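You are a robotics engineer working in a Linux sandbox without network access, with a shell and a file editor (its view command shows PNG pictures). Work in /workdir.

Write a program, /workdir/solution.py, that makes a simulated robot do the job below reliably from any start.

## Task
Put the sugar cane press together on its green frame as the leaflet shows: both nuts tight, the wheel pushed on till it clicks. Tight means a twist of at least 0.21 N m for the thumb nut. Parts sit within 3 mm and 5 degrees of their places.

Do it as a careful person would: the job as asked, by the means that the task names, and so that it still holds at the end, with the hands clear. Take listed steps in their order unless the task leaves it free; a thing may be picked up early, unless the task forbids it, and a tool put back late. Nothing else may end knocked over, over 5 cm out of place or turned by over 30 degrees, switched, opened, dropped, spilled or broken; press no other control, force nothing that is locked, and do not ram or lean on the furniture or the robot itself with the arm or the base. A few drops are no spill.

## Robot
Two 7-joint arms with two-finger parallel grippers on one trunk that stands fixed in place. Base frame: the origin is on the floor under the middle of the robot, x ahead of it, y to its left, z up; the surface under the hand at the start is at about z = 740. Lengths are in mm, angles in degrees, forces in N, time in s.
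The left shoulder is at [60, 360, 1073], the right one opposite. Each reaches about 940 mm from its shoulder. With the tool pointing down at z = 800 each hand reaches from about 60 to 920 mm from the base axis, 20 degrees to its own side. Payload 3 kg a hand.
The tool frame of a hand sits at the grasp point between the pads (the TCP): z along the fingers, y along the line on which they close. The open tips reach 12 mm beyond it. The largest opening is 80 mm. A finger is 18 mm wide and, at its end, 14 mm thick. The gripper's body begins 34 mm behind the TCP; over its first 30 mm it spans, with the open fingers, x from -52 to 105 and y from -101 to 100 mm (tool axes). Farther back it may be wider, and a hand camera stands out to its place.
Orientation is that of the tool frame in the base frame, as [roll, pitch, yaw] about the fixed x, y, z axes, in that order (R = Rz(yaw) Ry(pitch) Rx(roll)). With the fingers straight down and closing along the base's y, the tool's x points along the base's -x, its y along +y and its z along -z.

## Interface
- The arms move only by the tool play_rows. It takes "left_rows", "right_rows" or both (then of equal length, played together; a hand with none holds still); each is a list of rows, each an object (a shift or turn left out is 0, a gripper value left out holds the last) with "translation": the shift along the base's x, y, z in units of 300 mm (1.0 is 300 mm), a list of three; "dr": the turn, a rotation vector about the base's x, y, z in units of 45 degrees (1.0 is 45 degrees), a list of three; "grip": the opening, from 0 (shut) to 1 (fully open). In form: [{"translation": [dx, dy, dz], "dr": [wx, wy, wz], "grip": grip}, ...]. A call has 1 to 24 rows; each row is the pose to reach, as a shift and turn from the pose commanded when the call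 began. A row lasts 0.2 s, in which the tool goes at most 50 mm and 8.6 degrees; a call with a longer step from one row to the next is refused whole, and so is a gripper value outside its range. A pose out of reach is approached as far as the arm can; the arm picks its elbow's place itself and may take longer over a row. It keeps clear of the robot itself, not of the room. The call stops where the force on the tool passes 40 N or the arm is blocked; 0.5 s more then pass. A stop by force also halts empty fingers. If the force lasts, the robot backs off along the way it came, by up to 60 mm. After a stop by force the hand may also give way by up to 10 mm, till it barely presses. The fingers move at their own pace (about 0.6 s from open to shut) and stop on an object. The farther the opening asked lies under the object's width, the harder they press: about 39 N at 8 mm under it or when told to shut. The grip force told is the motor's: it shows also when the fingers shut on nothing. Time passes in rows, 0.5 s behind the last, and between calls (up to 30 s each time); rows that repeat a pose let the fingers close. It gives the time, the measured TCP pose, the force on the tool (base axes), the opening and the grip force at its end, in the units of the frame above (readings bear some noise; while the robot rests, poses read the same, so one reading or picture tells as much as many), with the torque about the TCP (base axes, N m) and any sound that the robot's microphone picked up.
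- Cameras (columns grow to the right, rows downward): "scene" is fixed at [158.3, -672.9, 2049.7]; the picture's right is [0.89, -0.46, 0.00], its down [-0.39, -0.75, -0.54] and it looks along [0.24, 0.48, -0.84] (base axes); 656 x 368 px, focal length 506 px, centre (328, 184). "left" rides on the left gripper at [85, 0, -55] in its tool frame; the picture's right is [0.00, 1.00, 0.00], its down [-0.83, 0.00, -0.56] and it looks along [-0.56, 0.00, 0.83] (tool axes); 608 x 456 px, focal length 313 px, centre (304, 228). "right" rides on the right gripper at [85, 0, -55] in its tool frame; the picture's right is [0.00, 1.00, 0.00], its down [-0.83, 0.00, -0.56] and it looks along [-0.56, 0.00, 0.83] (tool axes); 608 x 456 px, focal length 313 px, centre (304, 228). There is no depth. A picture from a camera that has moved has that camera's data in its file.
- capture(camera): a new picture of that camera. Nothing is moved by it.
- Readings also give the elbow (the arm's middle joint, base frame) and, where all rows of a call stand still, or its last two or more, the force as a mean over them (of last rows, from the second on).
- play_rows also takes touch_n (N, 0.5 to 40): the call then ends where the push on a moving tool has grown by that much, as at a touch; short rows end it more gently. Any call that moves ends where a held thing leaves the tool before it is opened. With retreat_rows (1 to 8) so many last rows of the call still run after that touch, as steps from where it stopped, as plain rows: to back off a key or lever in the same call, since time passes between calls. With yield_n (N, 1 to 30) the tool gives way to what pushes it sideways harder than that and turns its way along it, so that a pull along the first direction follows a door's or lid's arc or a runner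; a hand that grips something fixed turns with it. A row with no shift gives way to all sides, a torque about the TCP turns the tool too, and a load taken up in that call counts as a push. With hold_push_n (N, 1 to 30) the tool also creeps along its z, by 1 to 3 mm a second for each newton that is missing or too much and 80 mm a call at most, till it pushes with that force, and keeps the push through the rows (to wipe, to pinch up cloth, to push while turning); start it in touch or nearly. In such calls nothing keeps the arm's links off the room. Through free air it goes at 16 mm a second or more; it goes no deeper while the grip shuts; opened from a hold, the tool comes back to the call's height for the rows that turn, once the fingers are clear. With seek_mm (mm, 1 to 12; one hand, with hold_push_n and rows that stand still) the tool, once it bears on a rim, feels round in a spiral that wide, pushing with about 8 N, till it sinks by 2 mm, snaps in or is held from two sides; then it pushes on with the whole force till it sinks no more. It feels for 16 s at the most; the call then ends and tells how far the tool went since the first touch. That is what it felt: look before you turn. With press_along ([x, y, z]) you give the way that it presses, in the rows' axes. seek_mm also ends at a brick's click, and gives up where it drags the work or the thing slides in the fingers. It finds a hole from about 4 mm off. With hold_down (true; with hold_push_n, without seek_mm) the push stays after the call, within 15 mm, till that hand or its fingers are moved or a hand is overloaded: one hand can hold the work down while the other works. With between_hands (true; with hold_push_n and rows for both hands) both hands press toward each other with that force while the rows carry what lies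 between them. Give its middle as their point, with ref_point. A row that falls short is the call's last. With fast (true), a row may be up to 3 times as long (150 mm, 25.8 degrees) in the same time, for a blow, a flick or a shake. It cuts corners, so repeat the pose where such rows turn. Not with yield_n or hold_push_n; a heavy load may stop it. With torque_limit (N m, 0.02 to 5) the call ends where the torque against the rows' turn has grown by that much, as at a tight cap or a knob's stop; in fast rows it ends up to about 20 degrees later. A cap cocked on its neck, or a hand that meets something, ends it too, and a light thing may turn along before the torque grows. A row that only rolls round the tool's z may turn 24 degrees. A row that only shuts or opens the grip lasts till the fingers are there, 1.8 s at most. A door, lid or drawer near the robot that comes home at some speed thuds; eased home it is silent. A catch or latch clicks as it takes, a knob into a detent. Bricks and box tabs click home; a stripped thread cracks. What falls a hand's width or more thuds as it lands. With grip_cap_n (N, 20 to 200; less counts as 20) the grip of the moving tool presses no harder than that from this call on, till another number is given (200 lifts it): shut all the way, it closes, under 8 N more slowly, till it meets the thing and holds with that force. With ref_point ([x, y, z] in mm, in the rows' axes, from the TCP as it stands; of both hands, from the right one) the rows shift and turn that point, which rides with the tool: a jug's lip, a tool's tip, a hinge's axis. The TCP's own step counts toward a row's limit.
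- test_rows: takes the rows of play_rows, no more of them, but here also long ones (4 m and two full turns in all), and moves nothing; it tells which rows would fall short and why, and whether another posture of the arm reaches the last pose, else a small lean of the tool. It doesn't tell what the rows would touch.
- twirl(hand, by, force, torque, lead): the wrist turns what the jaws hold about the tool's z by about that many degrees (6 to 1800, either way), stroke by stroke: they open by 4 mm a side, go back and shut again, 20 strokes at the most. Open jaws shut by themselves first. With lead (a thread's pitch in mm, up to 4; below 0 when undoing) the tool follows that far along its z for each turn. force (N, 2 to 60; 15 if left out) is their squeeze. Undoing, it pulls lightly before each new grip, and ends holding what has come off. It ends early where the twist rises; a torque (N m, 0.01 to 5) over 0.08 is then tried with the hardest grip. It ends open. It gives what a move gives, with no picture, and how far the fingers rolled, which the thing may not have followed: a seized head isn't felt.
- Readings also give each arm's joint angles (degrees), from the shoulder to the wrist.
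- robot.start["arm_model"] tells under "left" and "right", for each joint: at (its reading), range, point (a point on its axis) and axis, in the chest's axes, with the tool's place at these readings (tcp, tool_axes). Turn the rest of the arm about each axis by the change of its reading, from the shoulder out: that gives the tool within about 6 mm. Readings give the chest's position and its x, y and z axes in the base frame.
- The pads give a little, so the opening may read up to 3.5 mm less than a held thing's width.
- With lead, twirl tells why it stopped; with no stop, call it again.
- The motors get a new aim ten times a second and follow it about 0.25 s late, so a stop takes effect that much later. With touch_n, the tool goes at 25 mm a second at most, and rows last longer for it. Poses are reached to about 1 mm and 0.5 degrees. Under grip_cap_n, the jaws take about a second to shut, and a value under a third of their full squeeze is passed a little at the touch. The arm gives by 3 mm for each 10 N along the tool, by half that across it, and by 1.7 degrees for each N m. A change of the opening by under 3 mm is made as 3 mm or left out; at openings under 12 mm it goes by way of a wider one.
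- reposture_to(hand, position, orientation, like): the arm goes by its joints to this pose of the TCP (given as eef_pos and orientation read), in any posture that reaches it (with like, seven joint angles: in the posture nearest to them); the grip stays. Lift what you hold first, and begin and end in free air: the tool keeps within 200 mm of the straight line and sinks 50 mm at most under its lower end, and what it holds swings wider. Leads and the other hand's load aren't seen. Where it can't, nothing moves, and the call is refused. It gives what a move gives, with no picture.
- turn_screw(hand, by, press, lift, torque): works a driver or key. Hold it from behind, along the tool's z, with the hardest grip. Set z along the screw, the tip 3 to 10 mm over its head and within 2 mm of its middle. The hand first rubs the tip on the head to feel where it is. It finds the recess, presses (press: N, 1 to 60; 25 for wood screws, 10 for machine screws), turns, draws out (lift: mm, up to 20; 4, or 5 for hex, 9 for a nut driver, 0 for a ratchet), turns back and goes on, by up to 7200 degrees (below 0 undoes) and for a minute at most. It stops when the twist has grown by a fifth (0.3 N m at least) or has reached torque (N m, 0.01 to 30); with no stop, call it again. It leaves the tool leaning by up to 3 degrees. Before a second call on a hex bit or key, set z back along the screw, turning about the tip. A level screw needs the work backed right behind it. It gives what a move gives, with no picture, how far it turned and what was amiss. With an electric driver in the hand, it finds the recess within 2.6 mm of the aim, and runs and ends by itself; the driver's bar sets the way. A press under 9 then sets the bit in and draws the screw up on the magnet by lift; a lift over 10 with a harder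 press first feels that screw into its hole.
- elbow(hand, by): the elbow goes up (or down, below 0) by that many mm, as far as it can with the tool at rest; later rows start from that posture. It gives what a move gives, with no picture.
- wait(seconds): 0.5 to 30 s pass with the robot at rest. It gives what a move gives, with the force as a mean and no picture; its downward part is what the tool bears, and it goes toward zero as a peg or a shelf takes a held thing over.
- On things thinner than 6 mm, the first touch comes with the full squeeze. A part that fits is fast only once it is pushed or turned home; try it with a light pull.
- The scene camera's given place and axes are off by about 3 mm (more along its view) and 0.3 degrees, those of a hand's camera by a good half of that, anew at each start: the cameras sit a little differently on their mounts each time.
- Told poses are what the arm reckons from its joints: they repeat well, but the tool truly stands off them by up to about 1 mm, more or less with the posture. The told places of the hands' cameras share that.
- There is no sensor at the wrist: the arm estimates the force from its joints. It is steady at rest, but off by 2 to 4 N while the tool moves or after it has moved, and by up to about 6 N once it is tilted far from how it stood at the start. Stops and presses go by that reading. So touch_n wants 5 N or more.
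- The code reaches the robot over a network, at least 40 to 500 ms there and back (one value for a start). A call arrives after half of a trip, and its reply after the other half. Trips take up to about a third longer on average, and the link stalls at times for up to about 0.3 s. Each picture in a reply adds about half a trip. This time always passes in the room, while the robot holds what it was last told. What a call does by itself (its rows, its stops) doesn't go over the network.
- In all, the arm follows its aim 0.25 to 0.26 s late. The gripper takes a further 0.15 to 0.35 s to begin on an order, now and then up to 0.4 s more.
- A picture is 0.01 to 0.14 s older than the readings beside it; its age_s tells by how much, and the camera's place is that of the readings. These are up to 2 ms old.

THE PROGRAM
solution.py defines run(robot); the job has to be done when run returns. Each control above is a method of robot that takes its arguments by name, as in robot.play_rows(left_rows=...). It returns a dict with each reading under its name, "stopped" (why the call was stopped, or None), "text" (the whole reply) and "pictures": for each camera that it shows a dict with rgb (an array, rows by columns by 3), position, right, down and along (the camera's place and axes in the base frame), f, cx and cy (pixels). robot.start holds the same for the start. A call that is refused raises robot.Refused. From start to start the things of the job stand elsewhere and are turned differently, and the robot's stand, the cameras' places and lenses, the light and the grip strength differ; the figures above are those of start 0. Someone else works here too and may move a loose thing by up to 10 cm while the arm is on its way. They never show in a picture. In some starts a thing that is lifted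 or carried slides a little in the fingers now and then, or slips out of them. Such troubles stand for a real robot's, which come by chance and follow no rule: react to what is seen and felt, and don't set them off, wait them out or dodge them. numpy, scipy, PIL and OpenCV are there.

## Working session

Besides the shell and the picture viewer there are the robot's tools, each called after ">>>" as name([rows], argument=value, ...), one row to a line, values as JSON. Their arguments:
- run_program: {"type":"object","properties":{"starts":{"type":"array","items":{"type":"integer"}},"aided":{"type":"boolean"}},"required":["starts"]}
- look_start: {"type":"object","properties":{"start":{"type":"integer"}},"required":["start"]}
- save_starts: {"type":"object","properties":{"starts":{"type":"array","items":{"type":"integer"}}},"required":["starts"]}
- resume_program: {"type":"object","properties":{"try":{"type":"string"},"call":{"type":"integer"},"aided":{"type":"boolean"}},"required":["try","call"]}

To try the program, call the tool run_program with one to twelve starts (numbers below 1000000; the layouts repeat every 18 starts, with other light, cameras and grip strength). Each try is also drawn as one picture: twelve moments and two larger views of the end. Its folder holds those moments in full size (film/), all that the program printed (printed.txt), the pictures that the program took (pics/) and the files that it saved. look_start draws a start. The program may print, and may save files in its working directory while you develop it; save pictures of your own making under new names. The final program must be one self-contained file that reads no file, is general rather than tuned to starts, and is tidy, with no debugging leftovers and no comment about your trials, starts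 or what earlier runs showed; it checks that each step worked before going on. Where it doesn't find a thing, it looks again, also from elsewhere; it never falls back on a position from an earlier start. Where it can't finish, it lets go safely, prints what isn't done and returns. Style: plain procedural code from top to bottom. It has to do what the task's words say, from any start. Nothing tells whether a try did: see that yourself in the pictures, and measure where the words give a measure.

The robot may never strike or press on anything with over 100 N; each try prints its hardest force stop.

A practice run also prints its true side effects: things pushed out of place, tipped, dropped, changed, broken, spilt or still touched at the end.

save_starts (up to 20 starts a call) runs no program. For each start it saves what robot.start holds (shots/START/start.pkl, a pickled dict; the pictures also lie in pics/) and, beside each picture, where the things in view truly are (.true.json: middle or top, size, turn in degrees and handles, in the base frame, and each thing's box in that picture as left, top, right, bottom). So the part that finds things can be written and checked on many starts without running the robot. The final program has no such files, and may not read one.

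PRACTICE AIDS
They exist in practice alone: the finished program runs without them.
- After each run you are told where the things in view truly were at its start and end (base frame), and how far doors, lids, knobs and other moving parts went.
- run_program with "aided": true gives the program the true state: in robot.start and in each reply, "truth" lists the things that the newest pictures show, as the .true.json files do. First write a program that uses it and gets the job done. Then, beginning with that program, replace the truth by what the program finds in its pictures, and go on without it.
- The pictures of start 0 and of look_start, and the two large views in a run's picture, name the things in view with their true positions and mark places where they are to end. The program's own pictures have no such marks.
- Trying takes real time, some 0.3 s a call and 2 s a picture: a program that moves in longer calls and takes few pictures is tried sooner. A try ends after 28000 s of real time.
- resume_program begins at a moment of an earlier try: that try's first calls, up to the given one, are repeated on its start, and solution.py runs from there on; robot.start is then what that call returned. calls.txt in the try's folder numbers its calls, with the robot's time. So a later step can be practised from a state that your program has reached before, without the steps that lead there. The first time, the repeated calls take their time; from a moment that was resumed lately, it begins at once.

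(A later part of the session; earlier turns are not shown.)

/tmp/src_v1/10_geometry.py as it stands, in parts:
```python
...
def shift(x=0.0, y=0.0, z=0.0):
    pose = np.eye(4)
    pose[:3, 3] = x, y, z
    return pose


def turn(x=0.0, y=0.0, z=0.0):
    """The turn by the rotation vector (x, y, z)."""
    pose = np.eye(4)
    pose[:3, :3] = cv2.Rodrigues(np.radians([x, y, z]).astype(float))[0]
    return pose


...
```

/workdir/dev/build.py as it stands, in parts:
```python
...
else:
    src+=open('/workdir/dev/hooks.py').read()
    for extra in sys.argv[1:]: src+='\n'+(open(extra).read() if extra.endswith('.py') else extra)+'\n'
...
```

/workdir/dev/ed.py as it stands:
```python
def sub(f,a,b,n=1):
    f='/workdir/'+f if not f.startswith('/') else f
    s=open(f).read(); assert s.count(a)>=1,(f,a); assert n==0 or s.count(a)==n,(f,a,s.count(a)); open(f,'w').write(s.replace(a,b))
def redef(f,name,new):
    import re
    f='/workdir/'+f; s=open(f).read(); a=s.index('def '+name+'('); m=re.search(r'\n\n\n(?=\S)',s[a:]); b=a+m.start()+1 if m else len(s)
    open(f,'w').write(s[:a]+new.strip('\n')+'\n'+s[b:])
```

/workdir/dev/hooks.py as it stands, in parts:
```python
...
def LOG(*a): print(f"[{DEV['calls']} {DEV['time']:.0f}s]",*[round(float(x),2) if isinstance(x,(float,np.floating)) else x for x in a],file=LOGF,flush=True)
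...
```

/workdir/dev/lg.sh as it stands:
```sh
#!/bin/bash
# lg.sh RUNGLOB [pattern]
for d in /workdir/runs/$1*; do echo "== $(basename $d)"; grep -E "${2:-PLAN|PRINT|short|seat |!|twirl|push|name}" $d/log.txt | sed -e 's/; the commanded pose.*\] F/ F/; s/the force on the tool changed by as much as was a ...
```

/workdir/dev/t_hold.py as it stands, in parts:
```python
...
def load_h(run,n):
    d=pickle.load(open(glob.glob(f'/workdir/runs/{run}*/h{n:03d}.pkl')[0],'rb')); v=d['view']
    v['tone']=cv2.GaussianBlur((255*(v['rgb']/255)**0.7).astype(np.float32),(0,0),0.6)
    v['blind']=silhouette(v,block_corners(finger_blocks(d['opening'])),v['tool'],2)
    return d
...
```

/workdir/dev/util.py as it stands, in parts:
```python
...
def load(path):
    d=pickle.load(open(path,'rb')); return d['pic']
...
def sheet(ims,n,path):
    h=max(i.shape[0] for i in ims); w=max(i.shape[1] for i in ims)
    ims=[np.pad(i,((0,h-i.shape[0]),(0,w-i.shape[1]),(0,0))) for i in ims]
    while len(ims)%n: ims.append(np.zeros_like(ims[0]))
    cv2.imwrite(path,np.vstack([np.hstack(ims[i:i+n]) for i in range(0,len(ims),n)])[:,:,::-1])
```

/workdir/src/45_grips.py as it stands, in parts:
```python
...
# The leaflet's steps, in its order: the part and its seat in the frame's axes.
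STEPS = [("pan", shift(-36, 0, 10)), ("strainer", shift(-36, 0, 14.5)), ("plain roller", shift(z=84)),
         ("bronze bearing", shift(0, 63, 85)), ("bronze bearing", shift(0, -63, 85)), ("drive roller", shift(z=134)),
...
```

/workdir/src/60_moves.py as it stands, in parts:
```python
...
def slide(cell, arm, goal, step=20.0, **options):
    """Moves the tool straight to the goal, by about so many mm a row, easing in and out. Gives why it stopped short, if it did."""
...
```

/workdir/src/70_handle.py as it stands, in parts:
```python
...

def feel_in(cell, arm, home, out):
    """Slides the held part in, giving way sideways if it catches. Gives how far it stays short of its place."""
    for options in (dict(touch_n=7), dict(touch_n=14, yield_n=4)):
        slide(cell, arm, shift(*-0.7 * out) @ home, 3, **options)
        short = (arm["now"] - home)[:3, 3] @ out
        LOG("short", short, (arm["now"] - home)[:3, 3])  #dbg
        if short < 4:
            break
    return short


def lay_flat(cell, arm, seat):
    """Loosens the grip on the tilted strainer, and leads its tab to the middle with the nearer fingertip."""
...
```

View /tmp/a.png

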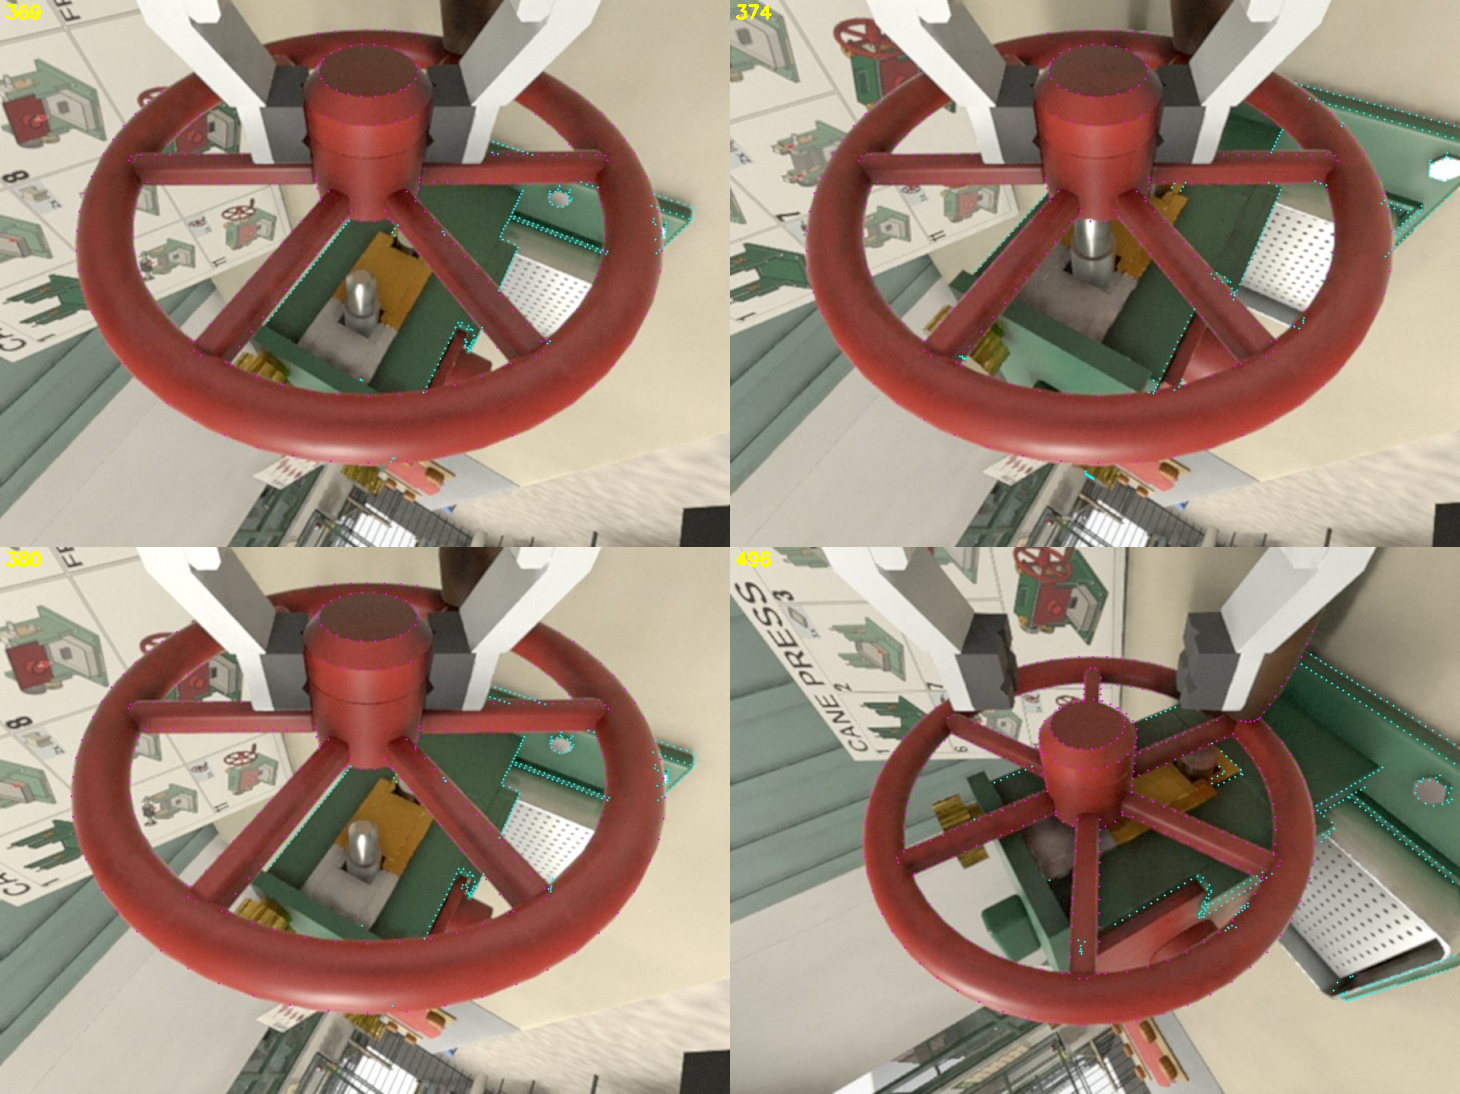

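```bash
cd /workdir; cat > /tmp/e2.py <<'E'
import sys; sys.path.insert(0,'/workdir/dev')
from ed import *
G='src/45_grips.py'
s=open('/workdir/'+G).read(); a=s.index('STEPS = ['); b=s.index('PARTS = ')
s=s[:a]+'''STEPS = [("pan", shift(-36, 0, 10.7)), ("strainer", shift(-36, 0, 15)), ("plain roller", shift(z=84)),
         ("bronze bearing", shift(0, 63, 85.8)), ("bronze bearing", shift(0, -63, 85.8)), ("drive roller", shift(z=135.5)),
         ("nylon bearing", shift(0, 63, 134.3)), ("nylon bearing", shift(0, -63, 134.3)), ("guard", shift(-43.1, 0, 110.7)),
         ("top plate", shift(z=164)), ("nut", shift(-26, 63, 172)), ("nut", shift(26, -63, 172)),
         ("wheel", shift(0.3, -84.3, 135.8) @ turn(x=90))]
'''+s[b:]
open('/workdir/'+G,'w').write(s)
redef('src/70_handle.py','feel_in','''
def feel_in(cell, arm, home, out):
    """Slides the held part in, giving way sideways if it catches. Gives how far it stays short of its place."""
    for options in (dict(touch_n=7), dict(touch_n=14, yield_n=4)):
        slide(cell, arm, shift(*-0.7 * out) @ home, 3, **options)
        off = (arm["now"] - home)[:3, 3]
        LOG("short", off @ out, off)  #dbg
        if off @ out < 4:
            break
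        home = shift(*off - (off @ out) * out) @ home
    return off @ out
''')
E
python /tmp/e2.py; cat >> dev/drop.py <<'E'
def tighten(cell,arm,nut): arm['load']=None; return True
_check_seat=check_seat
def check_seat(cell,arm,thing,out):
    if thing['kind']=='nut': thing['seated']=True; thing['pose']=shift(z=8)@thing['pose']; return
    _check_seat(cell,arm,thing,out)
ATTEMPTS=5
E
python dev/build.py dev/drop.py "DROP_CHANCE={'*':.55};DROP_RANGE=(.3,1)"
```

```text
1825 lines
```

>>> run_program(starts=[37,38,39,41], aided=true)

```text
start 37: the program ran to its end; ended at 162 s after 56 calls; force stops 0; side effects: cp pan is still touched; picture: runs/020_start37/film.png
truly, at the start (base frame, mm): juice pan middle [392.0, 219.0, 755.0], turned -15.0 degrees; strainer middle [379.0, 431.0, 758.0], turned 124.0 degrees; plain roller middle [553.0, 274.0, 776.0], turned -91.0 degrees; drive roller middle [631.0, 260.0, 776.0], turned -91.0 degrees; bronze bearing middle [662.0, 45.0, 764.0], turned 91.0 degrees; nylon bearing middle [571.0, -146.0, 755.0], turned 155.0 degrees; bronze bearing middle [317.0, -72.0, 764.0], turned -11.0 degrees; nylon bearing middle [331.0, -146.0, 755.0], turned 97.0 degrees; finger guard middle [677.0, -186.0, 753.0], turned 89.0 degrees; top plate middle [311.0, -362.0, 754.0], turned -97.0 degrees; thumb nut middle [609.0, 96.0, 748.0], turned 175.0 degrees; thumb nut middle [313.0, -17.0, 748.0], turned 77.0 degrees; hand wheel middle [468.0, -347.0, 772.0], turned -60.0 degrees; guard stand middle [605.0, -287.0, 754.0], turned -92.0 degrees; roller rest middle [591.0, 257.0, 759.0], turned -91.0 degrees
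truly, at the end (base frame, mm): juice pan middle [177.0, 144.0, 755.0], turned 87.0 degrees; strainer middle [379.0, 431.0, 758.0], turned 124.0 degrees; plain roller middle [553.0, 274.0, 776.0], turned -91.0 degrees; drive roller middle [631.0, 260.0, 776.0], turned -91.0 degrees; bronze bearing middle [662.0, 45.0, 764.0], turned 91.0 degrees; nylon bearing middle [571.0, -146.0, 755.0], turned 155.0 degrees; bronze bearing middle [317.0, -72.0, 764.0], turned -11.0 degrees; nylon bearing middle [331.0, -146.0, 755.0], turned 97.0 degrees; finger guard middle [677.0, -186.0, 753.0], turned 89.0 degrees; top plate middle [311.0, -362.0, 754.0], turned -97.0 degrees; thumb nut middle [745.0, 245.0, 748.0], turned -144.0 degrees; thumb nut middle [313.0, -17.0, 748.0], turned 77.0 degrees; hand wheel middle [468.0, -347.0, 772.0], turned -60.0 degrees
Setback: the pan is out of the fingers.
Setback: the pan could not be taken where it lay.
Setback: the pan could not be taken where it lay.
Setback: the pan could not be taken where it lay.
Setback: the pan could not be taken where it lay.
Not done: pan, strainer, plain roller, bronze bearing, bronze bearing, drive roller, nylon bearing, nylon bearing, guard, top plate, nut, nut, wheel.

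start 38: the program ran to its end; ended at 444 s after 235 calls; force stops 0; side effects: cp top0 on the floor; picture: runs/020_start38/film.png
truly, at the start (base frame, mm): juice pan middle [364.0, 201.0, 755.0], turned -91.0 degrees; strainer middle [385.0, 395.0, 758.0], turned 146.0 degrees; plain roller middle [518.0, 306.0, 776.0], turned -100.0 degrees; drive roller middle [593.0, 279.0, 776.0], turned -100.0 degrees; bronze bearing middle [320.0, 5.0, 764.0], turned 114.0 degrees; nylon bearing middle [317.0, -61.0, 755.0], turned 147.0 degrees; bronze bearing middle [619.0, -266.0, 764.0], turned -65.0 degrees; nylon bearing middle [634.0, -96.0, 755.0], turned 58.0 degrees; finger guard middle [683.0, -321.0, 755.0], turned 48.0 degrees; top plate middle [308.0, -265.0, 754.0], turned -84.0 degrees; thumb nut middle [320.0, 96.0, 748.0], turned 77.0 degrees; thumb nut middle [379.0, 104.0, 748.0], turned -161.0 degrees; hand wheel middle [468.0, -347.0, 772.0], turned -60.0 degrees; leaflet middle [789.0, 57.0, 873.0], turned -93.0 degrees; roller rest middle [554.0, 283.0, 759.0], turned -100.0 degrees; guard stand middle [639.0, -384.0, 754.0], turned -67.0 degrees
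truly, at the end (base frame, mm): juice pan middle [480.0, -10.0, 767.0], turned -90.0 degrees; strainer middle [479.0, -10.0, 774.0], turned 90.0 degrees; plain roller middle [515.0, 7.0, 825.0], turned 180.0 degrees; drive roller middle [593.0, 279.0, 776.0], turned -153.0 degrees; bronze bearing middle [515.0, 53.0, 851.0], turned -91.0 degrees; bronze bearing middle [310.0, -15.0, 751.0], turned -107.0 degrees; nylon bearing middle [634.0, -96.0, 755.0], turned 58.0 degrees; finger guard middle [683.0, -321.0, 755.0], turned 48.0 degrees; top plate middle [308.0, -265.0, 754.0], turned -84.0 degrees; thumb nut middle [320.0, 96.0, 748.0], turned 77.0 degrees; thumb nut middle [379.0, 104.0, 748.0], turned -161.0 degrees; hand wheel middle [468.0, -347.0, 772.0], turned -60.0 degrees; roller rest middle [554.0, 283.0, 759.0], turned -100.0 degrees; leaflet middle [789.0, 57.0, 873.0], turned -93.0 degrees
Setback: the strainer is out of the fingers.
Setback: the robot refused a move: it found no way there; nothing moved.
Setback: the robot refused a move: it found no way there; nothing moved.
Setback: the hand touched something on its way.
Setback: the bronze bearing is out of the fingers.
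Traceback (most recent call last):
  File "solution.py", line 1790, in run
    try: _run(Spy(robot))
         ~~~~^^^^^^^^^^^^
  File "solution.py", line 1706, in run
    while steps and do_step(cell, *steps[0]):
                    ~~~~~~~^^^^^^^^^^^^^^^^^
  File "solution.py", line 1684, in do_step
    try_step(cell, name, seat, attempt)
    ~~~~~~~~^^^^^^^^^^^^^^^^^^^^^^^^^^^
  File "solution.py", line 1670, in try_step
    plan = seat_plan(cell, fallen or things, seat)
  File "solution.py", line 1116, in seat_plan
    return direct_plan(picks, puts) or handover_plan(cell, picks, puts)
                                       ~~~~~~~~~~~~~^^^^^^^^^^^^^^^^^^^
  File "solution.py", line 1035, in handover_plan
    meeting = gap > 3 and meeting_for(cell, pick["thing"], pick["arm"], put["arm"], between)
                          ~~~~~~~~~~~^^^^^^^^^^^^^^^^^^^^^^^^^^^^^^^^^^^^^^^^^^^^^^^^^^^^^^^
  File "solution.py", line 1053, in meeting_for
    (give, give_costs), (take, take_costs) = postures_for(room, giver, gives), postures_for(room, taker, gives @ between)
                                                                               ~~~~~~~~~~~~^^^^^^^^^^^^^^^^^^^^^^^^^^^^^^
  File "solution.py", line 888, in postures_for
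    postures, reached = solve_arm(arm, np.repeat(tools, len(seeds), 0), np.tile(seeds, (len(tools), 1)))
                        ~~~~~~~~~^^^^^^^^^^^^^^^^^^^^^^^^^^^^^^^^^^^^^^^^^^^^^^^^^^^^^^^^^^^^^^^^^^^^^^^
  File "solution.py", line 660, in solve_arm
    twist = Rotation.from_matrix(targets[:, :3, :3] @ tools[:, :3, :3].transpose(0, 2, 1)).as_rotvec()
            ~~~~~~~~~~~~~~~~~~~~^^^^^^^^^^^^^^^^^^^^^^^^^^^^^^^^^^^^^^^^^^^^^^^^^^^^^^^^^^
  File "scipy/spatial/transform/_rotation.pyx", line 1143, in scipy.spatial.transform._rotation.Rotation.from_matrix
ValueError: Non-positive determinant (left-handed or null coordinate frame) in rotation matrix 6: [[   -1.2     0.1 23040. ]
 [    0.3     0.3 -6209. ]
 [   -2.     -2.1 51578.3]].

start 39: the program ran to its end; ended at 341 s after 136 calls; force stops 0; side effects: none; picture: runs/020_start39/film.png
truly, at the start (base frame, mm): juice pan middle [506.0, 255.0, 755.0], turned 91.0 degrees; strainer middle [499.0, 438.0, 758.0], turned 153.0 degrees; plain roller middle [659.0, 378.0, 776.0], turned -106.0 degrees; drive roller middle [731.0, 345.0, 776.0], turned -106.0 degrees; bronze bearing middle [795.0, 50.0, 764.0], turned -105.0 degrees; nylon bearing middle [778.0, -21.0, 755.0], turned -166.0 degrees; bronze bearing middle [764.0, -174.0, 764.0], turned 38.0 degrees; nylon bearing middle [752.0, -79.0, 755.0], turned 91.0 degrees; finger guard middle [883.0, -387.0, 753.0], turned 64.0 degrees; top plate middle [470.0, -305.0, 754.0], turned -91.0 degrees; thumb nut middle [510.0, 126.0, 748.0], turned -172.0 degrees; thumb nut middle [713.0, 157.0, 748.0], turned -7.0 degrees; hand wheel middle [630.0, -208.0, 772.0], turned -77.0 degrees; roller rest middle [692.0, 352.0, 759.0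], turned -106.0 degrees
truly, at the end (base frame, mm): juice pan middle [630.0, 40.0, 767.0], turned 89.0 degrees; strainer middle [645.0, 214.0, 773.0], turned 127.0 degrees; plain roller middle [659.0, 378.0, 776.0], turned -117.0 degrees; drive roller middle [733.0, 344.0, 776.0], turned 165.0 degrees; bronze bearing middle [795.0, 50.0, 764.0], turned -105.0 degrees; nylon bearing middle [620.0, -382.0, 755.0], turned 136.0 degrees; bronze bearing middle [764.0, -174.0, 764.0], turned 38.0 degrees; nylon bearing middle [752.0, -79.0, 755.0], turned 91.0 degrees; finger guard middle [883.0, -387.0, 753.0], turned 64.0 degrees; top plate middle [470.0, -305.0, 754.0], turned -91.0 degrees; thumb nut middle [510.0, 126.0, 748.0], turned -172.0 degrees; thumb nut middle [503.0, -108.0, 748.0], turned 4.0 degrees; hand wheel middle [630.0, -208.0, 772.0], turned -77.0 degrees
Setback: the strainer is out of the fingers.
Setback: the hand touched something on its way.
Setback: the hand touched something on its way.
Setback: the hand touched something on its way.
Setback: the hand touched something on its way.
Not done: strainer, plain roller, bronze bearing, bronze bearing, drive roller, nylon bearing, nylon bearing, guard, top plate, nut, nut, wheel.

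start 41: the program ran to its end; ended at 300 s after 118 calls; force stops 0; side effects: none; picture: runs/020_start41/film.png
truly, at the start (base frame, mm): juice pan middle [420.0, 91.0, 755.0], turned 80.0 degrees; strainer middle [393.0, 272.0, 758.0], turned -120.0 degrees; plain roller middle [551.0, 170.0, 776.0], turned -85.0 degrees; drive roller middle [630.0, 164.0, 776.0], turned -85.0 degrees; bronze bearing middle [634.0, -302.0, 764.0], turned -149.0 degrees; nylon bearing middle [329.0, -67.0, 755.0], turned -133.0 degrees; bronze bearing middle [547.0, -282.0, 764.0], turned 90.0 degrees; nylon bearing middle [349.0, -174.0, 755.0], turned 92.0 degrees; finger guard middle [789.0, -504.0, 753.0], turned 73.0 degrees; top plate middle [315.0, -411.0, 754.0], turned -96.0 degrees; thumb nut middle [312.0, -9.0, 748.0], turned -50.0 degrees; thumb nut middle [319.0, -293.0, 748.0], turned 3.0 degrees; hand wheel middle [473.0, -451.0, 772.0], turned -48.0 degrees; leaflet middle [813.0, -44.0, 873.0], turned -96.0 degrees; roller rest middle [591.0, 158.0, 759.0], turned -85.0 degrees; guard stand middle [647.0, -453.0, 754.0], turned -79.0 degrees
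truly, at the end (base frame, mm): juice pan middle [499.0, 85.0, 784.0], turned -69.0 degrees; strainer middle [393.0, 272.0, 758.0], turned -120.0 degrees; plain roller middle [553.0, 172.0, 776.0], turned -175.0 degrees; drive roller middle [630.0, 165.0, 776.0], turned -75.0 degrees; bronze bearing middle [634.0, -302.0, 764.0], turned -149.0 degrees; nylon bearing middle [329.0, -67.0, 755.0], turned -133.0 degrees; bronze bearing middle [521.0, -290.0, 764.0], turned 135.0 degrees; nylon bearing middle [349.0, -174.0, 755.0], turned 92.0 degrees; finger guard middle [789.0, -504.0, 753.0], turned 73.0 degrees; top plate middle [315.0, -411.0, 754.0], turned -96.0 degrees; thumb nut middle [341.0, 39.0, 748.0], turned -125.0 degrees; thumb nut middle [319.0, -293.0, 748.0], turned 3.0 degrees; hand wheel middle [473.0, -451.0, 772.0], turned -48.0 degrees
Setback: the pan is not where it was.
Setback: the pan is out of the fingers.
Setback: the pan could not be taken where it lay.
Setback: the pan could not be taken where it lay.
Setback: the pan could not be taken where it lay.
Not done: pan, strainer, plain roller, bronze bearing, bronze bearing, drive roller, nylon bearing, nylon bearing, guard, top plate, nut, nut, wheel.
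```

```bash
cd /workdir; dev/lg.sh 020 'PLAN|PRINT|LOST|RUMM|DROP|!' 170 | grep -v "Not done"
```

```text
== 020_start37
[12 17s] PLAN nut l#6 c3.9 o14 b110 t15 ASIDE l#6 c8.3 o14 b110 t15 cpu56
[30 76s] PLAN pan l#2 c2.4 o14 b110 t0 > l#2 c2.3 o14 b110 t0 cpu71
[43 112s] DROP pan 0.65
[45 116s]  ! wait left {'seconds': 1} None [] F [-0.1, 0.3, -0.3] w 19.0  
[45 116s] LOST pan from pick [  63.3 -120.9  262.3] in frame [-59.8 108.2 259.3]
[45 116s] PRINT Setback: the pan is out of the fingers.
[55 129s] RUMMAGE pan [ 71.3 256.3  79.2] up [-0.   0.7 -0.7] 0.51 true[-398.2 -100.8  -54.5] tilt0 42s
[55 129s] PRINT Setback: the pan could not be taken where it lay.
[55 129s] PRINT Setback: the pan could not be taken where it lay.
[55 129s] PRINT Setback: the pan could not be taken where it lay.
[55 129s] PRINT Setback: the pan could not be taken where it lay.
== 020_start38
[12 16s] PLAN pan r#7 c2.8 o14 b110 t0 > r#7 c2.2 o14 b110 t0 cpu64
[35 83s] PLAN strainer l#2 c3.3 o34 b110 t0 > l#2 c4.4 o34 b110 t18 cpu66
[48 106s] DROP strainer 0.56
[49 107s]  ! left {} None ['heard: thud, thud'] F [-0.3, 0.4, -1.2] w 24.0  
[50 109s]  ! wait left {'seconds': 1} None [] F [0.3, -0.6, -1.2] w 24.0  
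[50 109s] LOST strainer from pick [ 89.5 -89.1 331.1] in frame [-43.4 314.8 331.2]
[50 109s] PRINT Setback: the strainer is out of the fingers.
[61 125s] RUMMAGE strainer [-136.3  426.8   34.7] up [-0.3  0.  -0.9] 0.79 true[0.1 0.1 0.9] tilt161 6s
[61 125s] PLAN strainer l#41 c6.8 o34 b50 t19 HAND r#7 c4.3 o34 b110 t18 cpu78
[73 156s]  ! refused reposture_to it found no way there; nothing moved
[74 159s]  ! refused reposture_to it found no way there; nothing moved
[75 162s]  ! refused reposture_to it found no way there; nothing moved
[75 162s] PRINT Setback: the robot refused a move: it found no way there; nothing moved.
[80 176s]  ! left {'touch_n': 5} row 11 (left hand): touch F [0.0, 0.3, -0.1] w 2.5  
[83 178s] PLAN strainer r#35 c7.1 o34 b110 t19 HAND l#2 c4.4 o34 b110 t18 cpu82
[94 201s]  ! refused reposture_to it found no way there; nothing moved
[96 208s]  ! refused reposture_to it found no way there; nothing moved
[97 210s]  ! refused reposture_to it found no way there; nothing moved
[98 212s]  ! refused reposture_to it found no way there; nothing moved
[98 212s] PRINT Setback: the robot refused a move: it found no way there; nothing moved.
[99 215s]  ! refused reposture_to it found no way there; nothing moved
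[104 227s]  ! right {'touch_n': 5} row 6 (right hand): touch F [-1.9, -0.5, 2.6] w 2.0  
[107 230s] PLAN strainer l#35 c7.2 o34 b50 t20 HAND r#2 c4.3 o34 b110 t18 cpu85
[114 246s]  ! left {'touch_n': 7.0} row 8 (left hand): touch F [0.1, 0.8, 1.0] w 36.5  
[115 247s] PRINT Setback: the hand touched something on its way.
[115 247s] PLAN strainer r#38 c7.2 o34 b110 t16 HAND l#7 c4.4 o34 b110 t18 cpu87
[155 319s] PLAN plain roller l#2 c2.7 o9 b110 t15 > l#2 c1.9 o14 b110 t45 cpu92
[180 358s] PLAN bronze bearing l#52 c2.1 o14 b110 t0 > l#52 c2.8 o14 b110 t0 cpu99
[203 399s] PLAN bronze bearing r#17 c2.5 o14 b110 t0 > r#17 c2.8 o14 b110 t0 cpu103
[214 422s] DROP bronze bearing 0.73
[215 424s]  ! right {} None ['heard: thud, thud, thud'] F [-1.4, 2.1, 1.2] w 37.0  
[216 426s]  ! wait right {'seconds': 1} None ['heard: thud'] F [-1.4, 2.1, 1.3] w 37.0  
[216 426s] LOST bronze bearing from pick [-100.4  195.5  362.7] in frame [  2.9 -61.2 360.6]
[216 426s] PRINT Setback: the bronze bearing is out of the fingers.
[227 444s] RUMMAGE bronze bearing [-228.3   -5.9    9.1] up [-0.  1.  0.] 0.66 true[0.  0.2 1.2] tilt90 4s
== 020_start39
[12 22s] PLAN nut l#11 c4.3 o14 b110 t15 ASIDE l#11 c9.1 o14 b110 t15 cpu45
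[30 89s] PLAN pan l#2 c2.3 o14 b110 t0 > l#2 c2.2 o14 b110 t0 cpu56
[59 148s] PLAN strainer l#7 c1.8 o34 b110 t0 > l#7 c4.2 o34 b110 t18 cpu59
[70 170s] DROP strainer 0.43
[71 172s]  ! left {} None ['heard: thud'] F [-0.2, 0.0, 0.6] w 24.0  
[72 174s]  ! wait left {'seconds': 1} None [] F [-0.5, -0.1, 0.7] w 24.0  
[72 174s] LOST strainer from pick [ 140.7 -223.2  230.5] in frame [-25.3 172.9 228.8]
[72 174s] PRINT Setback: the strainer is out of the fingers.
[82 192s] RUMMAGE strainer [-25.5 173.   39.1] up [-0.3  0.1 -1. ] 0.71 true[-1.7 -2.7 10.6] tilt15 6s
[82 192s] PLAN nylon bearing r#16 c9.9 o14 b110 t15 ASIDE r#16 c7.7 o14 b110 t15 cpu83
[100 252s] PLAN strainer l#38 c5.4 o14 b110 t15 HAND r#7 c4.4 o34 b110 t18 cpu86
[107 271s]  ! left {'touch_n': 7.0} row 4 (left hand): touch F [0.1, -2.5, -0.7] w 15.6  
[108 272s] PRINT Setback: the hand touched something on its way.
[108 272s] PLAN strainer l#35 c5.6 o34 b110 t15 HAND r#2 c4.4 o34 b110 t18 cpu88
[116 293s]  ! left {'touch_n': 7.0} row 4 (left hand): touch F [0.7, -1.5, 0.3] w 35.6  
[117 294s] PRINT Setback: the hand touched something on its way.
[117 294s] PLAN strainer r#35 c6.4 o34 b110 t15 HAND l#7 c4.2 o34 b110 t18 cpu91
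[124 312s]  ! right {'touch_n': 7.0} row 5 (right hand): touch F [0.0, 1.3, 0.8] w 34.8  
[125 313s] PRINT Setback: the hand touched something on its way.
[125 313s] PLAN strainer r#38 c6.7 o34 b110 t15 HAND l#2 c4.2 o34 b110 t18 cpu94
[133 333s]  ! right {'touch_n': 7.0} row 4 (right hand): touch F [-0.6, 0.0, 0.3] w 34.8  
[134 334s] PRINT Setback: the hand touched something on its way.
== 020_start41
[12 18s] PLAN bronze bearing r#66 c2.3 o14 b110 t0 ASIDE r#66 c5.3 o14 b110 t0 cpu52
[29 79s] PLAN pan r#7 c2.3 o14 b110 t0 > r#7 c2.4 o14 b110 t0 cpu68
[35 106s] PRINT Setback: the pan is not where it was.
[45 122s] PLAN pan r#7 c2.5 o14 b110 t0 > r#7 c2.4 o14 b110 t0 cpu74
[56 147s] DROP pan 0.42
[57 148s]  ! right {} None ['heard: thud'] F [0.4, -1.7, 0.1] w 19.1  
[58 150s]  ! wait right {'seconds': 1} None [] F [0.4, -1.6, 0.3] w 19.1  
[58 150s] LOST pan from pick [ 179.3 -131.4  334.5] in frame [ -8.4  95.1 332.9]
[58 150s] PRINT Setback: the pan is out of the fingers.
[68 165s] RUMMAGE pan [-20.6 193.8  52.4] up [ 0.4  0.  -0.9] 0.62 true[-1.8 -1.8  4.2] tilt156 55s
[68 165s] PLAN nut l#12 c3.0 o14 b110 t0 ASIDE l#12 c7.4 o14 b110 t0 cpu144
[84 222s] PRINT Setback: the pan could not be taken where it lay.
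[84 222s] PLAN nut l#5 c2.8 o14 b110 t0 ASIDE l#5 c7.1 o14 b110 t0 cpu156
[97 255s]  ! left {'touch_n': 5} row 10 (left hand): touch F [-0.4, -0.9, 2.6] w 28.9  
[100 258s] PRINT Setback: the pan could not be taken where it lay.
[100 258s] PLAN nut l#0 c2.8 o14 b110 t0 ASIDE l#0 c7.2 o14 b110 t0 cpu170
[116 295s] PRINT Setback: the pan could not be taken where it lay.
```

```bash
cd /workdir; cat > dev/rs.py <<'E'
# sheet of the views after each rummage: rs.py RUN...  -> /tmp/a.png (crops around the found part)
import sys,glob,re,cv2,numpy as np,pickle
sys.path.insert(0,'/workdir/dev')
from util import sheet
ims=[]
for a in sys.argv[1:]:
  run,*sel=a.split(':')
  for d in sorted(glob.glob(f'/workdir/runs/{run}*')):
    for f in sorted(glob.glob(d+'/r[0-9]*.pkl')):
        if sel and str(int(f.split('/r')[-1][:-4])) not in sel: continue
        r=pickle.load(open(f,'rb'))
        for v in r['views'][:4]:
            im=cv2.imread(f"{d}/v{v['id']:03d}.jpg")
            im=cv2.resize((255*(v['rgb']/255.)**.7).astype(np.uint8)[::-1,::-1],(456,342)) if im is None else cv2.resize(im[:,:,::-1],(456,342),interpolation=cv2.INTER_AREA)
            im=im.copy(); cv2.putText(im,f"{d.split('start')[-1]} {v['id']} {r['name']}",(5,18),0,.6,(255,255,0),2); ims.append(im)
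sheet(ims,4,'/tmp/a.png')
E
python dev/rs.py 020
```

```text
(no output)
```

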